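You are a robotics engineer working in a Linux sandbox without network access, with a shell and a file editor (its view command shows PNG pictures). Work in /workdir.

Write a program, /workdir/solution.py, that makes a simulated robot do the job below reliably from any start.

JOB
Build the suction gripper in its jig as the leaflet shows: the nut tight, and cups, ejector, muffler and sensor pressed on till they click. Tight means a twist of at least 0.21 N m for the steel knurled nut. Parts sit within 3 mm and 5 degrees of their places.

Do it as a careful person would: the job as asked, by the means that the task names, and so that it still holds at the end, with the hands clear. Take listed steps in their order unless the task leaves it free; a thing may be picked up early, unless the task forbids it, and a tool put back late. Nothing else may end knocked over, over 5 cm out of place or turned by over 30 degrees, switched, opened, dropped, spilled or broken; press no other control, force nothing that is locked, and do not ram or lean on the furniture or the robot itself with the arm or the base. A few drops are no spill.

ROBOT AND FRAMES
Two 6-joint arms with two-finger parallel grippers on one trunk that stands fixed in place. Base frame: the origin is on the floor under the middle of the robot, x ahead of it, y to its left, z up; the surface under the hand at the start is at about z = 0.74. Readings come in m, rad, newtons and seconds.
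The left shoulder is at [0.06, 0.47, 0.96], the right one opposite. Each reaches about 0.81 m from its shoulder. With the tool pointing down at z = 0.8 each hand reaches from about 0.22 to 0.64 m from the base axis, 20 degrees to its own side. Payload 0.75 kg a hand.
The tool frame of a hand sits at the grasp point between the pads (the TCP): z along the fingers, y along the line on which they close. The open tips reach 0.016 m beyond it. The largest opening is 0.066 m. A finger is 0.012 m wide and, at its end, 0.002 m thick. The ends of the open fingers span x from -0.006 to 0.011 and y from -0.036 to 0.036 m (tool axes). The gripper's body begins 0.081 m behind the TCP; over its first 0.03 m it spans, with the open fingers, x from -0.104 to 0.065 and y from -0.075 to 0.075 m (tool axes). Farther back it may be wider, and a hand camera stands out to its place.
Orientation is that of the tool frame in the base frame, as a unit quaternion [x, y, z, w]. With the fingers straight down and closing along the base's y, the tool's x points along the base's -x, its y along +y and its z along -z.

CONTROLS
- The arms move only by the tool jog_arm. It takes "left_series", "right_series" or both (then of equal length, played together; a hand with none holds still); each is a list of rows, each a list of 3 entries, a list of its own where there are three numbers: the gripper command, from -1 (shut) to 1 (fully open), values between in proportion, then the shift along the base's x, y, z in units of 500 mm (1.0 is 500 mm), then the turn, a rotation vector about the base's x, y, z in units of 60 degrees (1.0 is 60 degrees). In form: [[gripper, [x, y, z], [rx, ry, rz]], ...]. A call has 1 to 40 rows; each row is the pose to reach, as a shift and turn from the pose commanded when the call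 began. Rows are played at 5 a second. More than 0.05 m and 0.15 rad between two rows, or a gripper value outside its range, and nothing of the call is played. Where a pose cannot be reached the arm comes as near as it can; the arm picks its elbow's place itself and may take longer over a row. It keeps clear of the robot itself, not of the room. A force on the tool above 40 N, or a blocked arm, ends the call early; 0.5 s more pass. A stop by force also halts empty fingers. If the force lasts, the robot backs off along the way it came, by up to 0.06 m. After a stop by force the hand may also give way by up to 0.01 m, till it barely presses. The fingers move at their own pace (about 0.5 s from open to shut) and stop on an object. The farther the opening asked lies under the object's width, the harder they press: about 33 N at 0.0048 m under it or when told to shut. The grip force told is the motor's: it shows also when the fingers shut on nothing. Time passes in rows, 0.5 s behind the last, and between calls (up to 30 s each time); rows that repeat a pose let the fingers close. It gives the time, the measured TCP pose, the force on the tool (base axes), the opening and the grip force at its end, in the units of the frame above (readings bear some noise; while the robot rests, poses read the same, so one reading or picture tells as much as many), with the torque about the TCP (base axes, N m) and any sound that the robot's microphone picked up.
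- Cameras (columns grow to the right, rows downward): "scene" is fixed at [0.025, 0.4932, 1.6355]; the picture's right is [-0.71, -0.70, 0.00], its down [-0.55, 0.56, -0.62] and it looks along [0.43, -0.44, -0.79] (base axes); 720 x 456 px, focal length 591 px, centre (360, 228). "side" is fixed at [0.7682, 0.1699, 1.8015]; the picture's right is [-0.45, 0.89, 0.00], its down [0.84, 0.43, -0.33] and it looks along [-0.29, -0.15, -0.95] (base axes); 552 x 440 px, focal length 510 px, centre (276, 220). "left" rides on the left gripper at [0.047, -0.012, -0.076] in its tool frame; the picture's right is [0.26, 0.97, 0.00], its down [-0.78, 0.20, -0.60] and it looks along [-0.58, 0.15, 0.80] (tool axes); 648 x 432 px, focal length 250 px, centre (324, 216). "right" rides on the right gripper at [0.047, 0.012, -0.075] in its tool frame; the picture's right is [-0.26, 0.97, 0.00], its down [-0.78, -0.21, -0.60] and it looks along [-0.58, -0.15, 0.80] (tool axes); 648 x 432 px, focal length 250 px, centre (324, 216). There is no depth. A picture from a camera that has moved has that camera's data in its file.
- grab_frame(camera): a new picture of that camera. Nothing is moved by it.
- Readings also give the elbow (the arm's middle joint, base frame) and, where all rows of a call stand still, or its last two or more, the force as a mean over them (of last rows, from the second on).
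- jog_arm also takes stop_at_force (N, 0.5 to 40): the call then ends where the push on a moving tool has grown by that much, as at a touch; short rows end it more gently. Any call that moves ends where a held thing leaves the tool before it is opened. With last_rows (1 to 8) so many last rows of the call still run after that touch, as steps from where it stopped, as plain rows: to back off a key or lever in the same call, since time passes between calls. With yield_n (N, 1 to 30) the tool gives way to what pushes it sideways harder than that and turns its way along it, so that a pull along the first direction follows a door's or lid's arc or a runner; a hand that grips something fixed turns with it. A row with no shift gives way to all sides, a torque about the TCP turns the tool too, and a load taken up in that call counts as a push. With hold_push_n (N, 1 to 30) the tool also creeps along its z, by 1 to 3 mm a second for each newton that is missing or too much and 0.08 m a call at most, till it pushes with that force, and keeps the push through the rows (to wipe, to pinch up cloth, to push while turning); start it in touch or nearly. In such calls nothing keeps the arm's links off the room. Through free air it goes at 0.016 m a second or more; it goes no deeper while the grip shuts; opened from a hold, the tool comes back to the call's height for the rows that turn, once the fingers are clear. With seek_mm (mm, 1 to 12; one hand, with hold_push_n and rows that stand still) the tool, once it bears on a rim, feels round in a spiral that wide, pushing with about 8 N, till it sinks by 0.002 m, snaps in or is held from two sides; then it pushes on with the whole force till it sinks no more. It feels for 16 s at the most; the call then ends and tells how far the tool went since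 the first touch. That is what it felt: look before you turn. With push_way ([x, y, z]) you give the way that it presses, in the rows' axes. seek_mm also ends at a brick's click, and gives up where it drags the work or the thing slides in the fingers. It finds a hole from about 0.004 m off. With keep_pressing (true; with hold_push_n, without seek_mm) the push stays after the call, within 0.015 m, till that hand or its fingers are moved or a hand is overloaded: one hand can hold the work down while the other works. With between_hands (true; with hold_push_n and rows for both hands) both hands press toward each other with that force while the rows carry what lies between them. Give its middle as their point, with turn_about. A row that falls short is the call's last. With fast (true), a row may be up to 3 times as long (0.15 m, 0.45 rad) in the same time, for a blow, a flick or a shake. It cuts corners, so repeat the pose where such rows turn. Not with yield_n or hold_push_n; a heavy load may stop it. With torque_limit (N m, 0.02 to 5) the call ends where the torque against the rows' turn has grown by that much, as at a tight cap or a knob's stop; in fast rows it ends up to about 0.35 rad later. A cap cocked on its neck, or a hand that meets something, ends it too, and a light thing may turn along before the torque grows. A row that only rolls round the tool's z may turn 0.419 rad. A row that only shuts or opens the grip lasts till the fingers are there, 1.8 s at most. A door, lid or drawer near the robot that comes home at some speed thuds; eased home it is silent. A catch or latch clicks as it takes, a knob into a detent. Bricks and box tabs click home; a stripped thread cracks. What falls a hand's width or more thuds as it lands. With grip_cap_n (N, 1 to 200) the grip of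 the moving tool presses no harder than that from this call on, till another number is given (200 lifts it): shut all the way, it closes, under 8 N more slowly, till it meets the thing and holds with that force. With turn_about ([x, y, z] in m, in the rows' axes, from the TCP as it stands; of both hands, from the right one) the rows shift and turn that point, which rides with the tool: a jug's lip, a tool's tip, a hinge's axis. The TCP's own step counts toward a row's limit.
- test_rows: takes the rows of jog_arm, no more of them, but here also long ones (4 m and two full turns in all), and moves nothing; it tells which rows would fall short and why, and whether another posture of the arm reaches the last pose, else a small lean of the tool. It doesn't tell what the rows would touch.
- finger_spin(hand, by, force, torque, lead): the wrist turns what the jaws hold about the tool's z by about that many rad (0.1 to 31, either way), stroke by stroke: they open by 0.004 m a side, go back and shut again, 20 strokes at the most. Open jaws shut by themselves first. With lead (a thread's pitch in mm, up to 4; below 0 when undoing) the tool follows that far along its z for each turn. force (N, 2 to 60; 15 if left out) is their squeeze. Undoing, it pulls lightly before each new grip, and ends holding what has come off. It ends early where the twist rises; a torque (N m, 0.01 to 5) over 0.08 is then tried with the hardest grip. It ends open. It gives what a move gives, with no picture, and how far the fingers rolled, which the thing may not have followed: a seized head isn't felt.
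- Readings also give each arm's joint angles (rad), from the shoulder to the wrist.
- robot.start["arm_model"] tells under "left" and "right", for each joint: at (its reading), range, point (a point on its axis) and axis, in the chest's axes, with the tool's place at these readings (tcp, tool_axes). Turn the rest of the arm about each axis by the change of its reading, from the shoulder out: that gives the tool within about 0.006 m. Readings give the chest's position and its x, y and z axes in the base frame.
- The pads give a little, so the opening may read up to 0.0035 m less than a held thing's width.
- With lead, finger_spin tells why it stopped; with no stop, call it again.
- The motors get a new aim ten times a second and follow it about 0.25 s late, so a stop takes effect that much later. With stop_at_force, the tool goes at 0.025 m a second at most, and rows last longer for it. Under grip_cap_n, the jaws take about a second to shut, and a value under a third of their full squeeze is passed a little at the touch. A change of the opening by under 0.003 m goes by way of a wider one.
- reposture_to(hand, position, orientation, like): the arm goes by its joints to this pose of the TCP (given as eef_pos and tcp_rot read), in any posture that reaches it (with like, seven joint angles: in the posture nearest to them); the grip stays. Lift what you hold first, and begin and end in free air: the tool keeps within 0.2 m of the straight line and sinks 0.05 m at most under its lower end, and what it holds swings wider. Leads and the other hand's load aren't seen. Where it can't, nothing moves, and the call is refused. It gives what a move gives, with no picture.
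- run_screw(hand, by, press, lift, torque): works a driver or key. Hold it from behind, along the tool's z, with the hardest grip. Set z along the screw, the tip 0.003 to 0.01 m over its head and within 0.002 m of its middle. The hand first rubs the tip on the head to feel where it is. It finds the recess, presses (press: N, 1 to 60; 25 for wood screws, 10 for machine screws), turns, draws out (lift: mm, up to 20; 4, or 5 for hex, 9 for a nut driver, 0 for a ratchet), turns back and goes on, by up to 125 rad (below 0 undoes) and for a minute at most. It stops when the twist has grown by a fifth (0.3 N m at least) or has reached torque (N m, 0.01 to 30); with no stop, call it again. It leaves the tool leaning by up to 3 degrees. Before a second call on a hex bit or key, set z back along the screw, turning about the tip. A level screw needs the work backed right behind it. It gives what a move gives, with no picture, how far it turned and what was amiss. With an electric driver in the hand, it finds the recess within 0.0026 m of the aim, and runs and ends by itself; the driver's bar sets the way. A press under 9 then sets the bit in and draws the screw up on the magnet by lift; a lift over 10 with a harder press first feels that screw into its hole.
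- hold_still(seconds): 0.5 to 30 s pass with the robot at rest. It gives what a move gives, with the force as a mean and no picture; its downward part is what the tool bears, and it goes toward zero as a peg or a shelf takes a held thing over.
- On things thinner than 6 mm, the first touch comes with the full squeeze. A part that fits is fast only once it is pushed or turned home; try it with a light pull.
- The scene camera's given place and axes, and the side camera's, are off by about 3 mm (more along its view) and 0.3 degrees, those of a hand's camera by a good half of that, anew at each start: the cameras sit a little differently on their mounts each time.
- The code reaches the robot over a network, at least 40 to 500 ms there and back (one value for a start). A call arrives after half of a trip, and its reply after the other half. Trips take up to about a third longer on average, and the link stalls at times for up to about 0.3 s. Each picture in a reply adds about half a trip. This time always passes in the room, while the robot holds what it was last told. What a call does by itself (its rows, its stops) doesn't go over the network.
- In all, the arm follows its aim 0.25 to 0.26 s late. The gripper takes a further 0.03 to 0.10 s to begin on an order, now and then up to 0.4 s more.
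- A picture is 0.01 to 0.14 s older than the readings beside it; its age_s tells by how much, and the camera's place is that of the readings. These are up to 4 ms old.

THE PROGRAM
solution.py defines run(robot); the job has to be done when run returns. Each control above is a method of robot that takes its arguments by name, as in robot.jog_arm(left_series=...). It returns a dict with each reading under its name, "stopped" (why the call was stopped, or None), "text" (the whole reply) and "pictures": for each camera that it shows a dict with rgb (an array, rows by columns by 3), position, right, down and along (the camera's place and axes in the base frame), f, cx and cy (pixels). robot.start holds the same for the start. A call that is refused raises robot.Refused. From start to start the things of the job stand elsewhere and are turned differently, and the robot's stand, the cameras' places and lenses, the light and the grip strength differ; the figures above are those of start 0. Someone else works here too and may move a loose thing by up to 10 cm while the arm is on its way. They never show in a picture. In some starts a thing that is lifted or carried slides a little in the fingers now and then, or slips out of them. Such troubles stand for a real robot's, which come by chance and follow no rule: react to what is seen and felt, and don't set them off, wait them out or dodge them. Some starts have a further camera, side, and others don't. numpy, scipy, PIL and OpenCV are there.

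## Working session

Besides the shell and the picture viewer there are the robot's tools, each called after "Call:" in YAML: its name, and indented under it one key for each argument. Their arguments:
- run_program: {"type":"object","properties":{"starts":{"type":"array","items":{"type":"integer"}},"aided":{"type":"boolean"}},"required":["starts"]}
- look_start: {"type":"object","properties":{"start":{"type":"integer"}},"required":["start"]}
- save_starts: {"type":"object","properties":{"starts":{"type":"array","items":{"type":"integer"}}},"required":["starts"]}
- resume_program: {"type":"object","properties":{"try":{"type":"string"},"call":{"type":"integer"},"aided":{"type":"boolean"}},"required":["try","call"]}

Start 0 reads:
clock: 0.0
left_eef_pos: [0.3671, 0.2005, 0.9839]
left_tcp_rot: [0.0, 1.0, 0.003, -0.006]
left_force: [0.3, 0.3, -0.7]
left_moment: [-0.02, -0.03, -0.01]
left_opening: 0.066
left_grasp_force: 0.2
left_joint angles: [0.719, 0.197, 0.0, 1.571, 0.003, 1.388, 0.717]
left_elbow: [0.1489, 0.3908, 1.2441]
right_eef_pos: [0.2846, -0.0574, 1.076]
right_tcp_rot: [-0.001, 1.0, -0.005, -0.003]
right_force: [-0.5, -0.3, -0.2]
right_moment: [0.02, -0.02, 0.01]
right_opening: 0.0659
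right_grasp_force: 0.1
right_joint angles: [1.072, 0.433, 0.0, 0.906, 0.0, 1.813, 1.07]
right_elbow: [0.1453, -0.3133, 1.2072]
chest position: [0.0, -0.0001, 0.96]
chest axes: [[1.0, 0.0, 0.0], [0.0, 1.0, 0.0], [0.0, 0.0, 1.0]]
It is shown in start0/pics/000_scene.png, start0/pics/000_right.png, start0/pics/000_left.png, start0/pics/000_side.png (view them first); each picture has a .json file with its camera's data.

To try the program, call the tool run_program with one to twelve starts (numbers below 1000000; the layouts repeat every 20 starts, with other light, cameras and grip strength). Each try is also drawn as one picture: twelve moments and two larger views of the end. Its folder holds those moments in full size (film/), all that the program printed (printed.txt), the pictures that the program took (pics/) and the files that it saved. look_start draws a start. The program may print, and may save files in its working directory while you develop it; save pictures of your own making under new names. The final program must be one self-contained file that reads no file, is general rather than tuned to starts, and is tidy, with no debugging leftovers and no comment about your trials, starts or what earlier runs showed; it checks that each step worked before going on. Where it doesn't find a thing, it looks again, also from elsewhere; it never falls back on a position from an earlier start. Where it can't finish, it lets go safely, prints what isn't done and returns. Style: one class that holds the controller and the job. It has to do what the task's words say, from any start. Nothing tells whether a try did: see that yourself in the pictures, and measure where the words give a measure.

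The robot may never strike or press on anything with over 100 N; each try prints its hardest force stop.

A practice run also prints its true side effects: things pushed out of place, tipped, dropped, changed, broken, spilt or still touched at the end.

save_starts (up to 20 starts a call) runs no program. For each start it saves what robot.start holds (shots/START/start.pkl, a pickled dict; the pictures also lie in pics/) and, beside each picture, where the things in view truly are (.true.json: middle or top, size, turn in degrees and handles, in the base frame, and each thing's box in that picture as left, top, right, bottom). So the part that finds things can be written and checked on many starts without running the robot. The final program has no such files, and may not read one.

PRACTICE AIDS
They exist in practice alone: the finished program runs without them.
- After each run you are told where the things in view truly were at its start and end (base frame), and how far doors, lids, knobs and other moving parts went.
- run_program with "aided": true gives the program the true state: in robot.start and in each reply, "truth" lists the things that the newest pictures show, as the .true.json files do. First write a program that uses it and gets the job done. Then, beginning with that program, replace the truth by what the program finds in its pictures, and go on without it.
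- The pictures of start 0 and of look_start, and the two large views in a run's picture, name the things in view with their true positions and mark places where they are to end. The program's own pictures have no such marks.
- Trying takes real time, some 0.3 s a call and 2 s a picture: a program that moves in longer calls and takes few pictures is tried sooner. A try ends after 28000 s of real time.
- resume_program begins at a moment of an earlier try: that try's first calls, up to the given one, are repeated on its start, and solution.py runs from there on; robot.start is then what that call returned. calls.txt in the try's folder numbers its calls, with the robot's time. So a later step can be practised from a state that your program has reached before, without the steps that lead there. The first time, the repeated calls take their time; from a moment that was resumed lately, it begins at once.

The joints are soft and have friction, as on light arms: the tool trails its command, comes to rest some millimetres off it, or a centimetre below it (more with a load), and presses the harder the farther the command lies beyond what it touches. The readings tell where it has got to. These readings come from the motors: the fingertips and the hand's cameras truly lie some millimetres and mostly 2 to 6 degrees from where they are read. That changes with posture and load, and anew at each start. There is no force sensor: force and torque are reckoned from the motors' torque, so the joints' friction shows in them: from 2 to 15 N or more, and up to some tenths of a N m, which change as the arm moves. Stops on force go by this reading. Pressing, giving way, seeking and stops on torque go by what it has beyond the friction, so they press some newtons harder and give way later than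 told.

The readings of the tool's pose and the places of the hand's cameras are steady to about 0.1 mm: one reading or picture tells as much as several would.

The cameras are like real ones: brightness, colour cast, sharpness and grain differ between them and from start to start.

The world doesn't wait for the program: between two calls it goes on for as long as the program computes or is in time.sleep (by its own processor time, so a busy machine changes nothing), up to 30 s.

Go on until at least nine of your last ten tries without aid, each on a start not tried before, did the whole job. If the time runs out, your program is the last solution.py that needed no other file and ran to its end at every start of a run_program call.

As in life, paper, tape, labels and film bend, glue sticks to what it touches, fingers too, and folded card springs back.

```bash
cd /workdir; ls -laR . | head -60; cat start0/pics/*.json; nproc; free -g; python3 -V; pip list 2>/dev/null
```

```text
.:
total 16
drwxr-xr-x  4 agent agent 4096 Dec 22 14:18 .
drwxr-xr-x 22 root  root  4096 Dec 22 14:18 ..
drwxr-xr-x  2 agent agent 4096 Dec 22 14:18 pics
drwxr-xr-x  3 agent agent 4096 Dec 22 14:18 start0

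./pics:
total 8
drwxr-xr-x 2 agent agent 4096 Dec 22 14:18 .
drwxr-xr-x 4 agent agent 4096 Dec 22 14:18 ..

./start0:
total 12
drwxr-xr-x 3 agent agent 4096 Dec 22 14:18 .
drwxr-xr-x 4 agent agent 4096 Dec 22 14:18 ..
drwxr-xr-x 2 agent agent 4096 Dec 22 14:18 pics

./start0/pics:
total 1392
drwxr-xr-x 2 agent agent   4096 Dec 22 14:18 .
drwxr-xr-x 3 agent agent   4096 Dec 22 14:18 ..
-rw-r--r-- 1 agent agent    192 Jan  1  1970 000_left.json
-rw-r--r-- 1 agent agent 302437 Jan  1  1970 000_left.png
-rw-r--r-- 1 agent agent    201 Jan  1  1970 000_right.json
-rw-r--r-- 1 agent agent 323371 Jan  1  1970 000_right.png
-rw-r--r-- 1 agent agent    197 Jan  1  1970 000_scene.json
-rw-r--r-- 1 agent agent 437715 Jan  1  1970 000_scene.png
-rw-r--r-- 1 agent agent    196 Jan  1  1970 000_side.json
-rw-r--r-- 1 agent agent 332705 Jan  1  1970 000_side.png
{"position": [0.3206, 0.1875, 1.0592], "right": [-0.2545, 0.967, 0.0097], "down": [0.7826, 0.2, 0.5895], "along": [0.568, 0.1576, -0.8077], "f": 250.3, "cx": 324.0, "cy": 216.0, "age_s": 0.05}{"position": [0.2389, -0.0438, 1.1506], "right": [0.2557, 0.9667, -0.0109], "down": [0.7786, -0.1992, 0.5951], "along": [0.5731, -0.1606, -0.8036], "f": 250.3, "cx": 324.0, "cy": 216.0, "age_s": 0.035}{"position": [0.025, 0.4932, 1.6355], "right": [-0.7116, -0.7026, 0.0], "down": [-0.5519, 0.559, -0.6189], "along": [0.4348, -0.4404, -0.7855], "f": 591.3, "cx": 360.0, "cy": 228.0, "age_s": 0.065}{"position": [0.7682, 0.1699, 1.8015], "right": [-0.4522, 0.8919, 0.0], "down": [0.843, 0.4273, -0.3268], "along": [-0.2915, -0.1477, -0.9451], "f": 510.2, "cx": 276.0, "cy": 220.0, "age_s": 0.08}2
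               total        used        free      shared  buff/cache   available
Mem:               3           0           3           0           0           3
Swap:              0           0           0
Python 3.13.15
```

View /workdir/start0/pics/000_scene.png

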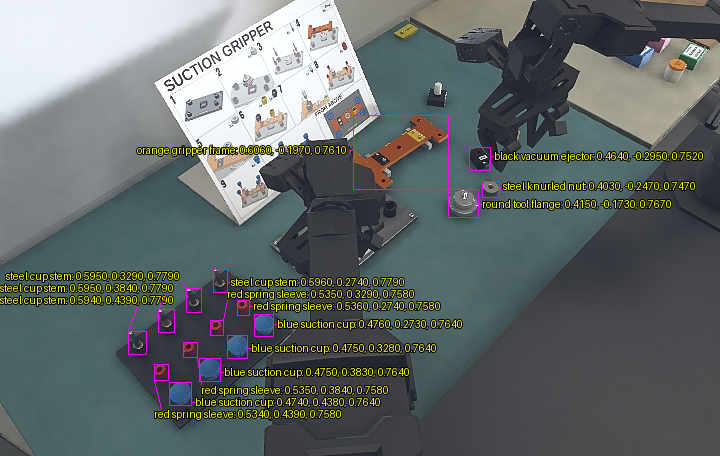

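View /workdir/start0/pics/000_right.png

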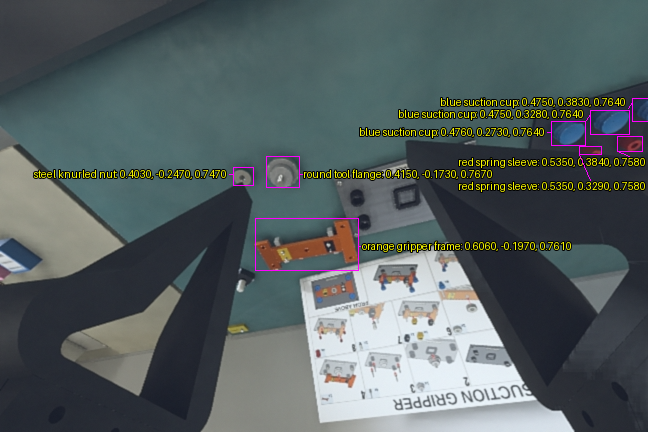

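View /workdir/start0/pics/000_left.png

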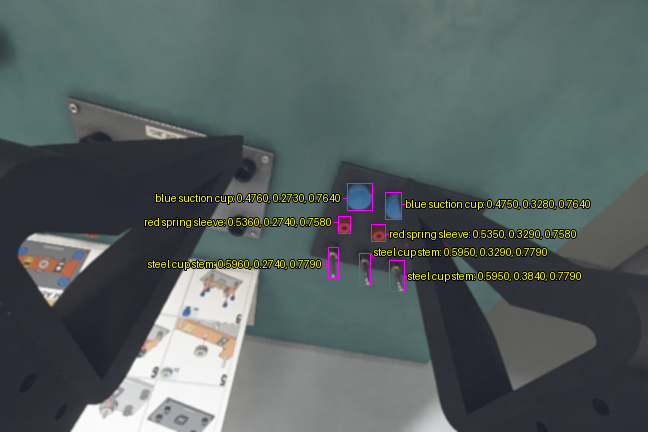

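View /workdir/start0/pics/000_side.png

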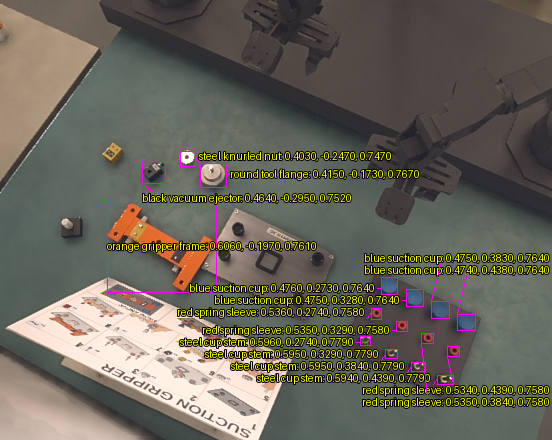

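Call:
save_starts:
  starts: [0,1,2,3,4,5,6,7,8,9,10,11,12,13,14,15,16,17,18,19]

```text
shots/0: start.pkl, pics/000_scene.true.json, pics/000_right.true.json, pics/000_left.true.json, pics/000_side.true.json
shots/1: start.pkl, pics/000_scene.true.json, pics/000_right.true.json, pics/000_left.true.json, pics/000_side.true.json
shots/2: start.pkl, pics/000_scene.true.json, pics/000_right.true.json, pics/000_left.true.json, pics/000_side.true.json
shots/3: start.pkl, pics/000_scene.true.json, pics/000_right.true.json, pics/000_left.true.json, pics/000_side.true.json
shots/4: start.pkl, pics/000_scene.true.json, pics/000_right.true.json, pics/000_left.true.json, pics/000_side.true.json
shots/5: start.pkl, pics/000_scene.true.json, pics/000_right.true.json, pics/000_left.true.json, pics/000_side.true.json
shots/6: start.pkl, pics/000_scene.true.json, pics/000_right.true.json, pics/000_left.true.json, pics/000_side.true.json
shots/7: start.pkl, pics/000_scene.true.json, pics/000_right.true.json, pics/000_left.true.json, pics/000_side.true.json
shots/8: start.pkl, pics/000_scene.true.json, pics/000_right.true.json, pics/000_left.true.json, pics/000_side.true.json
shots/9: start.pkl, pics/000_scene.true.json, pics/000_right.true.json, pics/000_left.true.json, pics/000_side.true.json
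shots/10: start.pkl, pics/000_scene.true.json, pics/000_right.true.json, pics/000_left.true.json, pics/000_side.true.json
shots/11: start.pkl, pics/000_scene.true.json, pics/000_right.true.json, pics/000_left.true.json, pics/000_side.true.json
shots/12: start.pkl, pics/000_scene.true.json, pics/000_right.true.json, pics/000_left.true.json, pics/000_side.true.json
shots/13: start.pkl, pics/000_scene.true.json, pics/000_right.true.json, pics/000_left.true.json, pics/000_side.true.json
shots/14: start.pkl, pics/000_scene.true.json, pics/000_right.true.json, pics/000_left.true.json, pics/000_side.true.json
shots/15: start.pkl, pics/000_scene.true.json, pics/000_right.true.json, pics/000_left.true.json, pics/000_side.true.json
shots/16: start.pkl, pics/000_scene.true.json, pics/000_right.true.json, pics/000_left.true.json, pics/000_side.true.json
shots/17: start.pkl, pics/000_scene.true.json, pics/000_right.true.json, pics/000_left.true.json, pics/000_side.true.json
shots/18: start.pkl, pics/000_scene.true.json, pics/000_right.true.json, pics/000_left.true.json, pics/000_side.true.json
shots/19: start.pkl, pics/000_scene.true.json, pics/000_right.true.json, pics/000_left.true.json, pics/000_side.true.json
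```

```bash
cd /workdir; python3 -c "
import numpy, scipy, PIL, cv2
print(numpy.__version__, scipy.__version__, PIL.__version__, cv2.__version__)"; python3 -c "import matplotlib; print(matplotlib.__version__)"; which gcc g++ cc
```

```text
2.3.5 1.16.1 12.3.0 4.12.0
Traceback (most recent call last):
  File "<string>", line 1, in <module>
    import matplotlib; print(matplotlib.__version__)
    ^^^^^^^^^^^^^^^^^
ModuleNotFoundError: No module named 'matplotlib'
which: no gcc in (/usr/local/sbin:/usr/local/bin:/usr/sbin:/usr/bin:/sbin:/bin)
which: no g++ in (/usr/local/sbin:/usr/local/bin:/usr/sbin:/usr/bin:/sbin:/bin)
which: no cc in (/usr/local/sbin:/usr/local/bin:/usr/sbin:/usr/bin:/sbin:/bin)
```

```bash
cd /workdir; ls shots/0 shots/0/pics; cat shots/0/pics/000_side.true.json; echo; cat shots/0/pics/000_scene.true.json | head -c 3000; python3 -c "
import pickle
d=pickle.load(open('shots/0/start.pkl','rb'))
for k,v in d.items():
    if k=='pictures':
        for c,p in v.items(): print(c,{a:(b if a!='rgb' else b.shape) for a,b in p.items()})
    else: print(k,repr(v))
"
```

```text
shots/0:
pics
start.pkl

shots/0/pics:
000_left.json
000_left.png
000_left.true.json
000_right.json
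000_right.png
000_right.true.json
000_scene.json
000_scene.png
000_scene.true.json
000_side.json
000_side.png
000_side.true.json
{"time_s": 0.0, "things": [{"name": "round tool flange", "centre": [0.415, -0.173, 0.767], "size": [0.056, 0.056, 0.054], "yaw": -69.0, "tilt": 0, "foot_top_z": [0.74, 0.794], "box": [200, 163, 226, 187]}, {"name": "orange gripper frame", "centre": [0.606, -0.197, 0.761], "size": [0.208, 0.122, 0.015], "yaw": -93.0, "tilt": 0, "foot_top_z": [0.754, 0.769], "box": [107, 203, 216, 292]}, {"name": "steel cup stem", "centre": [0.594, 0.439, 0.779], "size": [0.016, 0.016, 0.062], "yaw": -90.0, "tilt": 0, "foot_top_z": [0.748, 0.81], "box": [437, 375, 453, 384]}, {"name": "red spring sleeve", "centre": [0.534, 0.439, 0.758], "size": [0.018, 0.017, 0.02], "yaw": -90.0, "tilt": 0, "foot_top_z": [0.748, 0.768], "box": [447, 346, 459, 356]}, {"name": "steel cup stem", "centre": [0.595, 0.384, 0.779], "size": [0.016, 0.016, 0.062], "yaw": -90.0, "tilt": 0, "foot_top_z": [0.748, 0.81], "box": [411, 362, 425, 371]}, {"name": "red spring sleeve", "centre": [0.535, 0.384, 0.758], "size": [0.018, 0.017, 0.02], "yaw": -90.0, "tilt": 0, "foot_top_z": [0.748, 0.768], "box": [421, 333, 433, 343]}, {"name": "steel cup stem", "centre": [0.595, 0.329, 0.779], "size": [0.016, 0.016, 0.062], "yaw": -90.0, "tilt": 0, "foot_top_z": [0.748, 0.81], "box": [385, 349, 397, 358]}, {"name": "red spring sleeve", "centre": [0.535, 0.329, 0.758], "size": [0.018, 0.017, 0.02], "yaw": -90.0, "tilt": 0, "foot_top_z": [0.748, 0.768], "box": [396, 321, 407, 331]}, {"name": "steel cup stem", "centre": [0.596, 0.274, 0.779], "size": [0.016, 0.016, 0.062], "yaw": -90.0, "tilt": 0, "foot_top_z": [0.748, 0.81], "box": [360, 336, 370, 345]}, {"name": "red spring sleeve", "centre": [0.536, 0.274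, 0.758], "size": [0.018, 0.017, 0.02], "yaw": -90.0, "tilt": 0, "foot_top_z": [0.748, 0.768], "box": [371, 308, 381, 319]}, {"name": "blue suction cup", "centre": [0.474, 0.438, 0.764], "size": [0.031, 0.031, 0.032], "yaw": -90.0, "tilt": 0, "foot_top_z": [0.748, 0.78], "box": [457, 314, 475, 330]}, {"name": "blue suction cup", "centre": [0.475, 0.383, 0.764], "size": [0.031, 0.031, 0.032], "yaw": -90.0, "tilt": 0, "foot_top_z": [0.748, 0.78], "box": [431, 301, 449, 318]}, {"name": "blue suction cup", "centre": [0.475, 0.328, 0.764], "size": [0.031, 0.031, 0.032], "yaw": -90.0, "tilt": 0, "foot_top_z": [0.748, 0.78], "box": [406, 289, 423, 306]}, {"name": "blue suction cup", "centre": [0.476, 0.273, 0.764], "size": [0.031, 0.031, 0.032], "yaw": -90.0, "tilt": 0, "foot_top_z": [0.748, 0.78], "box": [381, 277, 397, 294]}, {"name": "steel knurled nut", "centre": [0.403, -0.247, 0.747], "size": [0.032, 0.032, 0.015], "yaw": -90.0, "tilt": 0, "foot_top_z": [0.74, 0.755], "box": [180, 151, 195, 166]}, {"name": "black vacuum ejector", "centre": [0.464, -0.295, 0.752], "size": [0.024, 0.05, 0.025], "yaw": -112.0, "tilt": 0, "foot_top_z": [0.74, 0.765], "box": [142, 161, 165, 183]}]}
{"time_s": 0.0, "things": [{"name": "round tool flange", "centre": [0.415, -0.173, 0.767], "size": [0.056, 0.056, 0.054], "yaw": -69.0, "tilt": 0, "foot_top_z": [0.74, 0.794], "box": [448, 189, 478, 217]}, {"name": "orange gripper frame", "centre": [0.606, -0.197, 0.761], "size": [0.208, 0.122, 0.015], "yaw": -93.0, "tilt": 0, "foot_top_z": [0.754, 0.769], "box": [353, 115, 448, 189]}, {"name": "steel cup stem", "centre": [0.594, 0.439, 0.779], "size": [0.016, 0.016, 0.062], "yaw": -90.0, "tilt": 0, "foot_top_z": [0.748, 0.81], "box": [128, 331, 146, 354]}, {"name": "red spring sleeve", "centre": [0.534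, 0.439, 0.758], "size": [0.018, 0.017, 0.02], "yaw": -90.0, "tilt": 0, "foot_top_z": [0.748, 0.768], "box": [154, 364, 168, 380]}, {"name": "steel cup stem", "centre": [0.595, 0.384, 0.779], "size": [0.016, 0.016, 0.062], "yaw": -90.0, "tilt": 0, "foot_top_z": [0.748, 0.81], "box": [158, 309, 174, 332]}, {"name": "red spring sleeve", "centre": [0.535, 0.384, 0.758], "size": [0.018, 0.017, 0.02], "yaw": -90.0, "tilt": 0, "foot_top_z": [0.748, 0.768], "box": [183, 342, 197, 357]}, {"name": "steel cup stem", "centre": [0.595, 0.329, 0.779], "size": [0.016, 0.016, 0.062], "yaw": -90.0, "tilt": 0, "foot_top_z": [0.748, 0.81], "box": [186, 288, 201, 312]}, {"name": "red spring sleeve", "centre": [0.535, 0.329, 0.758], "size": [0.018, 0.017, 0.02], "yaw": -90.0, "tilt": 0, "foot_top_z": [0.748, 0.768], "box": [210, 320, 223, 335]}, {"name": "steel cup stem", "centre": [0.596, 0.274, 0.779], "size": [0.016, 0.016, 0.062], "yaw": -90.0, "tilt": 0, "foot_top_z": [0.748, 0.81], "box": [213, 269, 227, 292]}, {"name": "red spring sleeve", "centre": [0.536, 0.274, 0.758], "size": [0.018, 0.017, 0.02], "yaw": -90.0, "tilt": 0, "foot_top_z": [0.748, 0.768], "box": [237, 300, 249, 315]}, {"name": "blue suction cup", "centre": [0.474, 0.438, 0.764], "size": [0.031, 0.031, 0.032], "yaw": -90.0, "tilt": 0, "foot_top_z": [0.748, 0.78], "box": [169, 382, 191, 405]}, {"name": "blue suction cup", "centre": [0.475, 0.383, 0.764], "size": [0.031, 0.031, 0.032], "yaw": -90.0, "tilt": 0, "foot_top_z": [0.748, 0.78], "box": [199, 358, 220, 381]}, {"name": "blue suction cup", "centre": [0.475, 0.328, 0.764], "size": [0.031, 0.031, 0.032], "yaw": -90.0, "tilt": 0, "foot_top_z": [0.748, 0.78], "box": [227, 335, 247, 358]}, {"name": "blue suction cup", "centre": [0.476, 0.273, 0.764], "size": [0.031, 0.031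, 0.032], "yaw": -90.0, "tilt": 0, "foot_top_z": [0.748, 0.78], "box": [254, 314, 273, 336]}, {"name": "steel knurled nut", "centre": [0.403, -0.247, 0.747], "size": [0.032, 0.032, 0.015], "yaw": -90.0, "tilt": 0, "foot_top_z": [0.74, 0.755], "box": [482, 181, 499, 197]}, {"name": "black vacuum ejector", "centre": [0.464, -0.295, 0.752], "size": [0.024, 0.05, 0.025], "yaw": -112.0, "tilt": 0, "foot_top_z": [0.74, 0.765], "box": [469, 147, 490, 170]}]}stopped None
text 'clock: 0.0\nleft_eef_pos: [0.3671, 0.2005, 0.9839]\nleft_tcp_rot: [0.0, 1.0, 0.003, -0.006]\nleft_force: [0.3, 0.3, -0.7]\nleft_moment: [-0.02, -0.03, -0.01]\nleft_opening: 0.066\nleft_grasp_force: 0.2\nleft_joint angles: [0.719, 0.197, 0.0, 1.571, 0.003, 1.388, 0.717]\nleft_elbow: [0.1489, 0.3908, 1.2441]\nright_eef_pos: [0.2846, -0.0574, 1.076]\nright_tcp_rot: [-0.001, 1.0, -0.005, -0.003]\nright_force: [-0.5, -0.3, -0.2]\nright_moment: [0.02, -0.02, 0.01]\nright_opening: 0.0659\nright_grasp_force: 0.1\nright_joint angles: [1.072, 0.433, 0.0, 0.906, 0.0, 1.813, 1.07]\nright_elbow: [0.1453, -0.3133, 1.2072]\nchest position: [0.0, -0.0001, 0.96]\nchest axes: [[1.0, 0.0, 0.0], [0.0, 1.0, 0.0], [0.0, 0.0, 1.0]]'
clock 0.0
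left_eef_pos [0.3671, 0.2005, 0.9839]
left_tcp_rot [0.0, 1.0, 0.003, -0.006]
left_force [0.3, 0.3, -0.7]
left_moment [-0.02, -0.03, -0.01]
left_opening 0.066
left_grasp_force 0.2
left_joint angles [0.719, 0.197, 0.0, 1.571, 0.003, 1.388, 0.717]
left_elbow [0.1489, 0.3908, 1.2441]
right_eef_pos [0.2846, -0.0574, 1.076]
right_tcp_rot [-0.001, 1.0, -0.005, -0.003]
right_force [-0.5, -0.3, -0.2]
right_moment [0.02, -0.02, 0.01]
right_opening 0.0659
right_grasp_force 0.1
right_joint angles [1.072, 0.433, 0.0, 0.906, 0.0, 1.813, 1.07]
right_elbow [0.1453, -0.3133, 1.2072]
chest position [0.0, -0.0001, 0.96]
chest axes [[1.0, 0.0, 0.0], [0.0, 1.0, 0.0], [0.0, 0.0, 1.0]]
scene {'position': array([0.025 , 0.4932, 1.6355]), 'right': array([-0.7116, -0.7026,  0.    ]), 'down': array([-0.5519,  0.559 , -0.6189]), 'along': array([ 0.4348, -0.4404, -0.7855]), 'f': 591.3, 'cx': 360.0, 'cy': 228.0, 'age_s': 0.065, 'rgb': (456, 720, 3)}
right {'position': array([ 0.2389, -0.0438,  1.1506]), 'right': array([ 0.2557,  0.9667, -0.0109]), 'down': array([ 0.7786, -0.1992,  0.5951]), 'along': array([ 0.5731, -0.1606, -0.8036]), 'f': 250.3, 'cx': 324.0, 'cy': 216.0, 'age_s': 0.035, 'rgb': (432, 648, 3)}
left {'position': array([0.3206, 0.1875, 1.0592]), 'right': array([-0.2545,  0.967 ,  0.0097]), 'down': array([0.7826, 0.2   , 0.5895]), 'along': array([ 0.568 ,  0.1576, -0.8077]), 'f': 250.3, 'cx': 324.0, 'cy': 216.0, 'age_s': 0.05, 'rgb': (432, 648, 3)}
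side {'position': array([0.7682, 0.1699, 1.8015]), 'right': array([-0.4522,  0.8919,  0.    ]), 'down': array([ 0.843 ,  0.4273, -0.3268]), 'along': array([-0.2915, -0.1477, -0.9451]), 'f': 510.2, 'cx': 276.0, 'cy': 220.0, 'age_s': 0.08, 'rgb': (440, 552, 3)}
arm_model {'left': {'at': [0.71908, 0.19722, 0.00017, 1.57115, 0.00314, 1.38771, 0.71716], 'range': [[-3.05433, 3.05433], [-1.81514, 1.22173], [0.0, 0.0], [0.03491, 3.10669], [-3.05433, 3.05433], [-1.8326, 2.19911], [-3.05433, 3.05433]], 'point': [[0.06, 0.47, -0.048], [0.06, 0.47, 0.0], [0.06, 0.47, 0.0], [0.1482, 0.3928, 0.2825], [0.2957, 0.2637, 0.2433], [0.3695, 0.1991, 0.2237], [0.3682, 0.1998, 0.1189]], 'axis': [[0.0, 0.0, -1.0], [0.6586, 0.7525, 0.0], [0.0, 0.0, 0.0], [0.6586, 0.7525, 0.0], [-0.7378, 0.6458, 0.1962], [0.6581, 0.7529, -0.0032], [0.013, -0.0071, 0.9999]], 'slides': [False, False, False, False, False, False, False], 'tcp': [0.367, 0.2005, 0.0239], 'tool_axes': [[-0.9999, 0.0005, 0.0122], [0.0006, 1.0, 0.0071], [-0.0122, 0.0071, -0.9999]]}, 'right': {'at': [1.07198, 0.43371, 0.0, 0.90652, 0.00052, 1.81357, 1.06989], 'range': [[-3.05433, 3.05433], [-1.81514, 1.22173], [0.0, 0.0], [0.03491, 3.10669], [-3.05433, 3.05433], [-1.8326, 2.19911], [-3.05433, 3.05433]], 'point': [[0.06, -0.47, -0.0481], [0.06, -0.47, 0.0], [0.06, -0.47, 0.0], [0.1462, -0.3118, 0.2472], [0.2393, -0.1409, 0.2929], [0.2859, -0.0554, 0.3158], [0.2852, -0.0565, 0.211]], 'axis': [[0.0, 0.0, 1.0], [-0.8782, 0.4783, 0.0], [0.0, 0.0, 0.0], [-0.8782, 0.4783, 0.0], [0.4657, 0.8549, 0.2286], [-0.8782, 0.4783, 0.0005], [-0.0062, -0.0104, -0.9999]], 'slides': [False, False, False, False, False, False, False], 'tcp': [0.2847, -0.0574, 0.116], 'tool_axes': [[-1.0, -0.0014, 0.0054], [-0.0014, 0.9999, -0.0104], [-0.0054, -0.0104, -0.9999]]}}
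```

```bash
cd /workdir; mkdir -p v tools; cat > tools/mont.py <<'E'
import sys,pickle,numpy as np,cv2
def mont(ims,cols,labels=None):
    h=max(i.shape[0] for i in ims); w=max(i.shape[1] for i in ims)
    rows=(len(ims)+cols-1)//cols
    out=np.zeros((rows*h,cols*w,3),np.uint8)
    for k,i in enumerate(ims):
        i=np.ascontiguousarray(i).copy()
        if labels: cv2.putText(i,str(labels[k]),(4,16),0,0.55,(0,255,255),2)
        out[k//cols*h:k//cols*h+i.shape[0],k%cols*w:k%cols*w+i.shape[1]]=i
    return out
E
python3 -c "
import sys; sys.path.insert(0,'tools')
from mont import *
for a in range(0,20,6):
    ims=[];L=[]
    for s in range(a,min(a+6,20)):
        d=pickle.load(open(f'shots/{s}/start.pkl','rb'))
        ims.append(d['pictures']['scene']['rgb'][...,::-1]);L.append(s)
        print(s,list(d['pictures']),d['pictures']['scene']['position'],d['pictures']['scene']['f'],d['pictures']['left']['f'],d['left_eef_pos'],d['right_eef_pos'],d['chest position'])
    cv2.imwrite(f'v/sc{a}.png',mont(ims,2,L))
"
```

```text
0 ['scene', 'right', 'left', 'side'] [0.025  0.4932 1.6355] 591.3 250.3 [0.3671, 0.2005, 0.9839] [0.2846, -0.0574, 1.076] [0.0, -0.0001, 0.96]
1 ['scene', 'right', 'left', 'side'] [0.133  0.7166 1.9899] 626.4 250.3 [0.3693, 0.1963, 0.9976] [0.3318, -0.1227, 1.0224] [0.0, 0.0, 0.96]
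2 ['scene', 'right', 'left', 'side'] [0.2948 0.5867 1.677 ] 513.0 250.3 [0.3844, 0.276, 1.0334] [0.3359, -0.1114, 0.9854] [-0.0001, 0.0, 0.9602]
3 ['scene', 'right', 'left', 'side'] [0.1074 0.3921 1.6545] 528.9 250.3 [0.3191, 0.1532, 1.0201] [0.3336, -0.1178, 1.0473] [0.0001, 0.0, 0.9601]
4 ['scene', 'right', 'left', 'side'] [0.0847 0.9442 1.8216] 626.4 250.3 [0.3023, 0.1843, 1.0892] [0.3389, -0.1001, 1.0309] [0.0001, -0.0001, 0.9599]
5 ['scene', 'right', 'left', 'side'] [0.3218 0.7087 1.4947] 547.4 250.3 [0.3171, 0.159, 1.0492] [0.2852, -0.0521, 1.0705] [0.0, 0.0, 0.96]
6 ['scene', 'right', 'left', 'side'] [0.0729 0.7434 1.3611] 598.8 250.3 [0.3113, 0.1696, 1.0684] [0.2818, -0.0694, 1.0561] [-0.0001, 0.0002, 0.9601]
7 ['scene', 'right', 'left', 'side'] [-0.0223  0.7651  1.8595] 626.4 250.3 [0.3567, 0.2183, 1.0482] [0.2847, -0.0544, 1.0669] [-0.0001, 0.0001, 0.9599]
8 ['scene', 'right', 'left', 'side'] [ 0.0265 -0.3829  1.6589] 557.0 250.3 [0.4044, 0.2676, 1.0286] [0.3406, -0.0966, 1.0318] [0.0, 0.0002, 0.96]
9 ['scene', 'right', 'left', 'side'] [0.4389 0.6886 1.557 ] 483.7 250.3 [0.3108, 0.1695, 1.0608] [0.3344, -0.1165, 1.047] [-0.0001, 0.0001, 0.96]
10 ['scene', 'right', 'left', 'side'] [0.0731 0.5433 1.6302] 624.9 250.3 [0.3498, 0.23, 1.0636] [0.3398, -0.0975, 0.9859] [0.0001, -0.0001, 0.96]
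11 ['scene', 'right', 'left', 'side'] [ 0.2845 -0.7344  1.4859] 508.0 250.3 [0.3943, 0.2762, 1.0556] [0.348, -0.0631, 1.0312] [0.0001, 0.0002, 0.9599]
12 ['scene', 'right', 'left', 'side'] [ 0.1318 -0.4159  1.6738] 460.1 250.3 [0.3146, 0.1641, 1.0811] [0.3321, -0.1228, 1.0138] [-0.0002, -0.0001, 0.9601]
13 ['scene', 'right', 'left', 'side'] [0.2707 0.7915 1.4717] 626.4 250.3 [0.409, 0.326, 1.0342] [0.3523, -0.0329, 0.9978] [-0.0, -0.0002, 0.96]
14 ['scene', 'right', 'left', 'side'] [0.3026 0.7129 1.412 ] 522.8 250.3 [0.3153, 0.1619, 1.036] [0.3458, -0.0743, 1.0175] [0.0001, 0.0001, 0.96]
15 ['scene', 'right', 'left', 'side'] [0.7915 1.047  1.6391] 626.4 250.3 [0.4269, 0.2339, 1.0003] [0.3444, -0.0805, 1.0163] [0.0, -0.0001, 0.9601]
16 ['scene', 'right', 'left', 'side'] [0.1088 0.6829 1.9365] 626.4 250.3 [0.3539, 0.2235, 1.0298] [0.2755, -0.0926, 1.08] [-0.0002, 0.0002, 0.9601]
17 ['scene', 'right', 'left', 'side'] [0.2545 0.8016 1.9021] 626.4 250.3 [0.3607, 0.2116, 1.0156] [0.2816, -0.0716, 1.0565] [0.0002, 0.0001, 0.96]
18 ['scene', 'right', 'left', 'side'] [0.2685 0.8025 1.3895] 529.0 250.3 [0.3598, 0.2143, 1.0364] [0.3409, -0.0943, 1.0155] [0.0001, -0.0001, 0.96]
19 ['scene', 'right', 'left', 'side'] [0.246  0.7239 1.4185] 521.8 250.3 [0.3606, 0.2122, 1.0496] [0.3322, -0.1227, 0.9969] [0.0001, -0.0001, 0.9599]
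```

View /workdir/v/sc0.png

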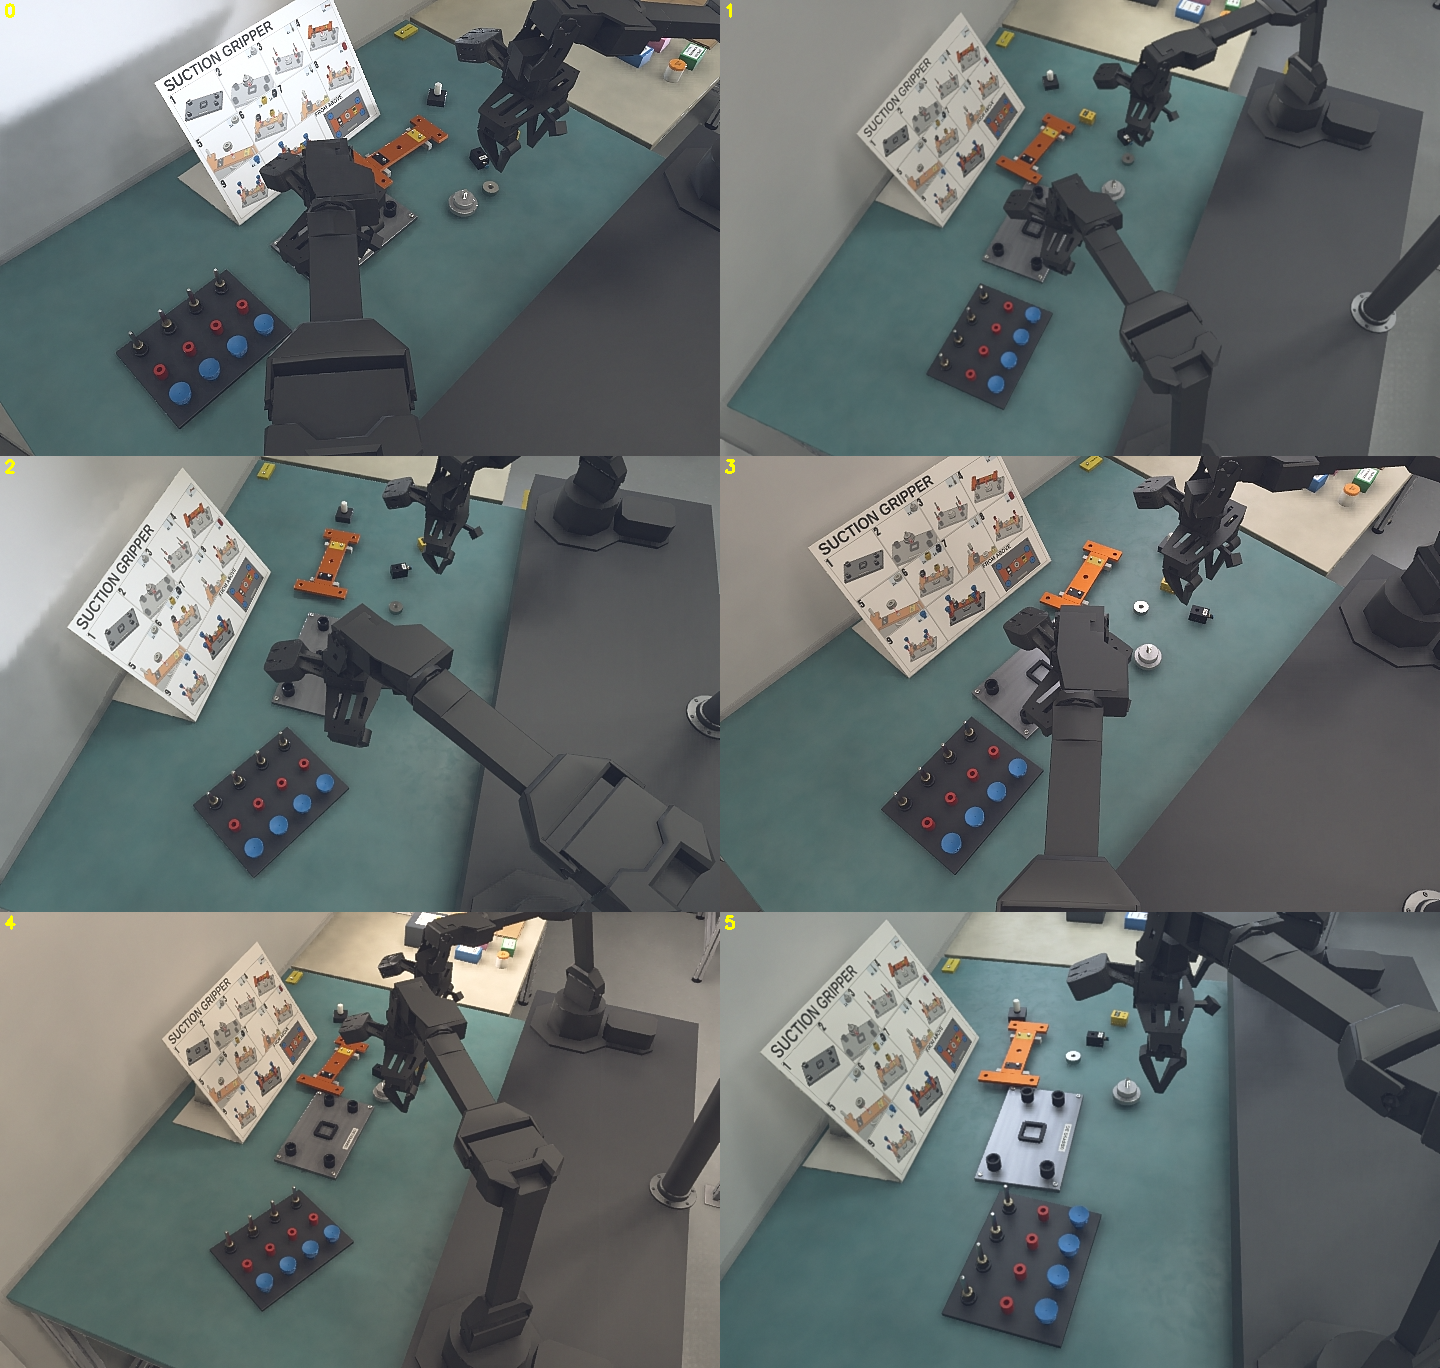

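```bash
cd /workdir; python3 -c "
import json,glob,collections
D=collections.defaultdict(list)
for s in range(20):
    seen={}
    for f in glob.glob(f'shots/{s}/pics/*.true.json'):
        for t in json.load(open(f))['things']:
            seen[(t['name'],tuple(t['centre']))]=t
    by=collections.defaultdict(list)
    for (n,c),t in seen.items(): by[n].append(t)
    for n,ts in by.items():
        ts.sort(key=lambda t:t['centre'][1])
        D[n].append((s,ts[0]['centre'],ts[0]['yaw'],ts[0]['size'],len(ts),{k:v for k,v in ts[0].items() if k not in('name','centre','yaw','size','box','tilt')}))
for n,l in D.items():
    print(n,l[0][3],l[0][5])
    print('  ',' | '.join(f'{x[0]}:{x[1][0]:.3f},{x[1][1]:.3f},{x[1][2]:.3f},{x[2]:.0f}' for x in l))
"
```

```text
round tool flange [0.056, 0.056, 0.054] {'foot_top_z': [0.74, 0.794]}
   0:0.415,-0.173,0.767,-69 | 1:0.401,-0.138,0.767,-86 | 2:0.398,-0.037,0.767,-101 | 3:0.399,-0.139,0.767,-58 | 4:0.451,-0.141,0.767,-114 | 5:0.374,-0.103,0.767,-92 | 6:0.380,-0.101,0.767,-61 | 7:0.420,-0.123,0.767,-57 | 8:0.465,-0.146,0.767,-97 | 9:0.401,-0.111,0.767,-86 | 10:0.381,-0.128,0.767,-94 | 11:0.363,-0.063,0.767,-119 | 12:0.482,-0.160,0.767,-104 | 13:0.352,-0.017,0.767,-84 | 14:0.487,-0.164,0.767,-86 | 15:0.364,-0.115,0.767,-57 | 16:0.488,-0.160,0.767,-56 | 17:0.394,-0.040,0.767,-58 | 18:0.496,-0.161,0.767,-90 | 19:0.470,-0.167,0.767,-72
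orange gripper frame [0.208, 0.122, 0.015] {'foot_top_z': [0.754, 0.769]}
   0:0.606,-0.197,0.761,-93 | 1:0.625,-0.195,0.761,-100 | 2:0.606,-0.246,0.761,-89 | 3:0.630,-0.214,0.761,-75 | 4:0.604,-0.194,0.761,-94 | 5:0.617,-0.193,0.761,-89 | 6:0.615,-0.211,0.761,-100 | 7:0.622,-0.192,0.761,-95 | 8:0.631,-0.243,0.761,-97 | 9:0.645,-0.187,0.761,-84 | 10:0.618,-0.174,0.761,-81 | 11:0.634,-0.198,0.761,-87 | 12:0.594,-0.211,0.761,-90 | 13:0.633,-0.178,0.761,-77 | 14:0.619,-0.215,0.761,-75 | 15:0.620,-0.240,0.761,-107 | 16:0.653,-0.212,0.761,-91 | 17:0.623,-0.233,0.761,-86 | 18:0.636,-0.181,0.761,-91 | 19:0.624,-0.195,0.761,-74
steel cup stem [0.016, 0.016, 0.062] {'foot_top_z': [0.748, 0.81]}
   0:0.596,0.274,0.779,-90 | 1:0.558,0.239,0.779,-91 | 2:0.550,0.237,0.779,-119 | 3:0.541,0.217,0.779,-86 | 4:0.508,0.250,0.779,-117 | 5:0.534,0.204,0.779,-96 | 6:0.620,0.268,0.779,-80 | 7:0.614,0.268,0.779,-69 | 8:0.545,0.276,0.779,-63 | 9:0.540,0.236,0.779,-120 | 10:0.683,0.265,0.779,-89 | 11:0.680,0.260,0.779,-82 | 12:0.643,0.289,0.779,-80 | 13:0.654,0.291,0.779,-60 | 14:0.512,0.222,0.779,-68 | 15:0.557,0.232,0.779,-122 | 16:0.610,0.291,0.779,-61 | 17:0.568,0.295,0.779,-65 | 18:0.630,0.301,0.779,-75 | 19:0.525,0.240,0.779,-76
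red spring sleeve [0.018, 0.017, 0.02] {'foot_top_z': [0.748, 0.768]}
   0:0.536,0.274,0.758,-90 | 1:0.498,0.240,0.758,-91 | 2:0.498,0.267,0.758,-119 | 3:0.481,0.213,0.758,-86 | 4:0.455,0.276,0.758,-117 | 5:0.474,0.210,0.758,-96 | 6:0.561,0.258,0.758,-80 | 7:0.558,0.247,0.758,-69 | 8:0.491,0.249,0.758,-63 | 9:0.488,0.266,0.758,-120 | 10:0.623,0.264,0.758,-89 | 11:0.621,0.252,0.758,-82 | 12:0.584,0.278,0.758,-80 | 13:0.602,0.261,0.758,-60 | 14:0.456,0.200,0.758,-68 | 15:0.506,0.263,0.758,-122 | 16:0.557,0.262,0.758,-61 | 17:0.514,0.270,0.758,-65 | 18:0.572,0.285,0.758,-75 | 19:0.467,0.225,0.758,-76
blue suction cup [0.031, 0.031, 0.032] {'foot_top_z': [0.748, 0.78]}
   0:0.476,0.273,0.764,-90 | 1:0.439,0.242,0.764,-91 | 2:0.445,0.296,0.764,-119 | 3:0.421,0.209,0.764,-86 | 4:0.401,0.303,0.764,-117 | 5:0.414,0.216,0.764,-96 | 6:0.502,0.248,0.764,-80 | 7:0.502,0.226,0.764,-69 | 8:0.438,0.221,0.764,-63 | 9:0.436,0.296,0.764,-120 | 10:0.563,0.263,0.764,-89 | 11:0.561,0.243,0.764,-82 | 12:0.525,0.268,0.764,-80 | 13:0.550,0.231,0.764,-60 | 14:0.401,0.178,0.764,-68 | 15:0.455,0.295,0.764,-122 | 16:0.505,0.233,0.764,-61 | 17:0.459,0.245,0.764,-65 | 18:0.514,0.270,0.764,-75 | 19:0.409,0.210,0.764,-76
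steel knurled nut [0.032, 0.032, 0.015] {'foot_top_z': [0.74, 0.755]}
   0:0.403,-0.247,0.747,-90 | 1:0.403,-0.248,0.747,-81 | 2:0.423,-0.158,0.747,-109 | 3:0.489,-0.233,0.747,-94 | 4:0.388,-0.227,0.747,-96 | 5:0.501,-0.204,0.747,-97 | 6:0.478,-0.178,0.747,-104 | 7:0.458,-0.210,0.747,-91 | 8:0.366,-0.171,0.747,-57 | 9:0.470,-0.142,0.747,-95 | 10:0.389,-0.241,0.747,-106 | 11:0.456,-0.154,0.747,-105 | 12:0.402,-0.146,0.747,-114 | 13:0.510,-0.206,0.747,-92 | 14:0.385,-0.231,0.747,-91 | 15:0.467,-0.224,0.747,-64 | 16:0.542,-0.278,0.747,-67 | 17:0.511,-0.253,0.747,-129 | 18:0.399,-0.222,0.747,-106 | 19:0.382,-0.116,0.747,-61
black vacuum ejector [0.024, 0.05, 0.025] {'foot_top_z': [0.74, 0.765]}
   0:0.464,-0.295,0.752,-112 | 1:0.431,-0.309,0.752,-128 | 2:0.438,-0.271,0.752,-61 | 3:0.378,-0.301,0.752,-67 | 4:0.483,-0.212,0.752,-103 | 5:0.457,-0.273,0.752,-90 | 6:0.473,-0.259,0.752,-104 | 7:0.381,-0.230,0.752,-83 | 8:0.426,-0.275,0.752,-76 | 9:0.491,-0.294,0.752,-89 | 10:0.475,-0.218,0.752,-124 | 11:0.474,-0.252,0.752,-132 | 12:0.459,-0.229,0.752,-87 | 13:0.360,-0.192,0.752,-99 | 14:0.386,-0.284,0.752,-71 | 15:0.367,-0.226,0.752,-66 | 16:0.471,-0.273,0.752,-65 | 17:0.441,-0.208,0.752,-112 | 18:0.473,-0.315,0.752,-107 | 19:0.365,-0.287,0.752,-120
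```

Call:
look_start:
  start: 5

```text
clock: 0.0
left_eef_pos: [0.3171, 0.159, 1.0492]
left_tcp_rot: [0.0, 1.0, 0.005, -0.004]
left_force: [0.3, 0.5, 0.4]
left_moment: [-0.01, -0.05, 0.03]
left_opening: 0.0659
left_grasp_force: 0.0
left_joint angles: [0.881, 0.159, 0.0, 1.405, 0.0, 1.59, 0.88]
left_elbow: [0.1264, 0.3886, 1.2475]
right_eef_pos: [0.2852, -0.0521, 1.0705]
right_tcp_rot: [-0.001, 1.0, -0.005, -0.003]
right_force: [0.4, 0.8, 0.7]
right_moment: [-0.04, 0.02, -0.01]
right_opening: 0.066
right_grasp_force: 0.0
right_joint angles: [1.077, 0.454, 0.0, 0.894, 0.0, 1.808, 1.073]
right_elbow: [0.1488, -0.3036, 1.203]
chest position: [0.0, 0.0, 0.96]
chest axes: [[1.0, 0.0, 0.0], [0.0, 1.0, 0.0], [0.0, 0.0, 1.0]]
pictures: runs/002_start5/pics/000_scene.png, runs/002_start5/pics/000_right.png, runs/002_start5/pics/000_left.png, runs/002_start5/pics/000_side.png
```

```bash
cd /workdir; cat > tools/geo.py <<'E'
import numpy as np,pickle,json,cv2
def ray(c,u,v):
    d=np.array(c['along'])+np.array(c['right'])*(u-c['cx'])/c['f']+np.array(c['down'])*(v-c['cy'])/c['f']
    return d/np.linalg.norm(d)
def onz(c,u,v,z):
    d=ray(c,u,v);p=np.array(c['position']);return p+d*(z-p[2])/d[2]
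def proj(c,P):
    q=np.asarray(P)-np.array(c['position']);z=q@np.array(c['along'])
    return np.stack([c['cx']+c['f']*(q@np.array(c['right']))/z,c['cy']+c['f']*(q@np.array(c['down']))/z],-1)
def tri(obs):
    A=np.zeros((3,3));b=np.zeros(3)
    for c,u,v in obs:
        d=ray(c,u,v);M=np.eye(3)-np.outer(d,d);A+=M;b+=M@np.array(c['position'])
    return np.linalg.solve(A,b)
E
python3 -c "
import sys; sys.path.insert(0,'tools')
from geo import *
P=pickle.load(open('shots/0/start.pkl','rb'))['pictures']
print(tri([(P['scene'],380,118),(P['side'],97,278)]))
print(tri([(P['right'],318,422),(P['side'],5,326)]))
print(onz(P['scene'],240,222,0.745))
print(onz(P['side'],268,262,0.75))
print(onz(P['side'],70,225,0.76),onz(P['side'],112,152,0.75))
"

```

```text
[ 0.7274461  -0.28435807  0.71826082]
[ 0.86823147 -0.23859499  0.99328209]
[0.69333127 0.14637475 0.745     ]
[0.53560149 0.03304362 0.75      ]
[ 0.65765084 -0.38322451  0.76      ] [ 0.46670344 -0.4031725   0.75      ]
```

View /workdir/runs/002_start5/pics/000_side.png

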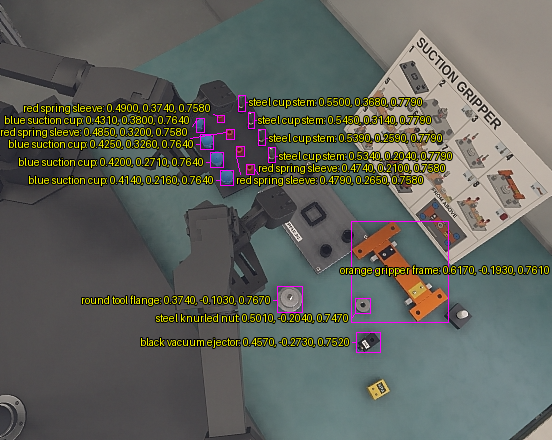

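```bash
cd /workdir; cat > tools/base.py <<'E'
import numpy as np, cv2, pickle, time
from scipy.spatial.transform import Rotation as Rot
DOWN=np.array([[-1.,0,0],[0,1,0],[0,0,-1]])
def Rz(a): return Rot.from_euler('z',a,degrees=True).as_matrix()
def Ry(a): return Rot.from_euler('y',a,degrees=True).as_matrix()
def Rx(a): return Rot.from_euler('x',a,degrees=True).as_matrix()
class B:
    def __init__(s,robot):
        s.r=robot; s.last=robot.start; s.log=[]
        s.cmd={h:[np.array(s.last[h+'_eef_pos']),Rot.from_quat(s.last[h+'_tcp_rot']).as_matrix()] for h in('left','right')}
        s.g={'left':1.,'right':1.}
    def pose(s,h): return np.array(s.last[h+'_eef_pos']),Rot.from_quat(s.last[h+'_tcp_rot']).as_matrix()
    def move(s,h,p,R=None,g=None,step=0.04,hold=0,**kw):
        p0,R0=s.cmd[h]; p=np.array(p,float)
        if R is None: R=R0
        if g is not None: s.g[h]=g
        rv=Rot.from_matrix(R@R0.T).as_rotvec()
        n=int(max(1,np.ceil(np.linalg.norm(p-p0)/step),np.ceil(np.linalg.norm(rv)/0.14)))
        rows=[[s.g[h],list((p-p0)*(i/n)/0.5),list(rv*(i/n)/(np.pi/3))] for i in range(1,n+1)]
        rows+= [rows[-1]]*hold
        s.last=s.r.jog_arm(**{h+'_series':rows},**kw)
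        s.cmd[h]=[p,R]
        q,Q=s.pose(h)
        print(h,'cmd',p.round(4),'err mm',((q-p)*1e3).round(1),'rot',np.degrees(Rot.from_matrix(Q@R.T).as_rotvec()).round(2),s.last['stopped'],'F',s.last[h+'_force'],list(s.last['pictures']))
        return s.last
    def snap(s,cam,tag=''):
        r=s.r.grab_frame(camera=cam)
        d={k:v for k,v in s.last.items() if k!='pictures'}
        d.update(pic=r['pictures'][cam],cam=cam,tag=tag,truth=r.get('truth'))
        s.log.append(d); return r['pictures'][cam]
    def save(s): pickle.dump(s.log,open('log.pkl','wb'))
E
cat > exp1.py <<'E'
def run(robot):
    b=B(robot)
    r=b.move('left',[0.33,0.40,1.0])
    print(r['text']); print({k:v for k,v in r.items() if k not in('pictures','text')})
    g=robot.grab_frame(camera='scene'); print(g['text'],list(g))
    h='right'
    CP=np.array([0.047,0.012,-0.075])
    R=Rz(15)@Ry(-20)@DOWN
    for cp in ([0.50,-0.05,1.05],[0.64,-0.17,1.03],[0.64,-0.05,1.03],[0.64,0.07,1.03],[0.60,0.07,0.96],[0.60,-0.05,0.96],[0.60,-0.17,0.96],[0.58,-0.17,0.90],[0.58,-0.05,0.90],[0.58,0.07,0.90]):
        b.move(h,np.array(cp)-R@CP,R); b.snap(h)
    R=Rz(15)@DOWN
    for p in ([0.47,0.03,0.86],[0.56,-0.17,0.86],[0.56,-0.24,0.86],[0.60,-0.36,0.86],[0.42,-0.37,0.84],[0.41,-0.28,0.84],[0.36,-0.2,0.86]):
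        b.move(h,p,R); b.snap(h)
    b.move(h,[0.3,-0.3,1.0],R); b.snap('scene'); b.snap('side')
    h='left';R=Rz(-15)@DOWN
    for p in ([0.42,0.33,0.88],[0.52,0.33,0.88]):
        b.move(h,p,R); b.snap(h)
    b.save()
E
cat tools/base.py exp1.py > solution.py
```

```text
(no output)
```

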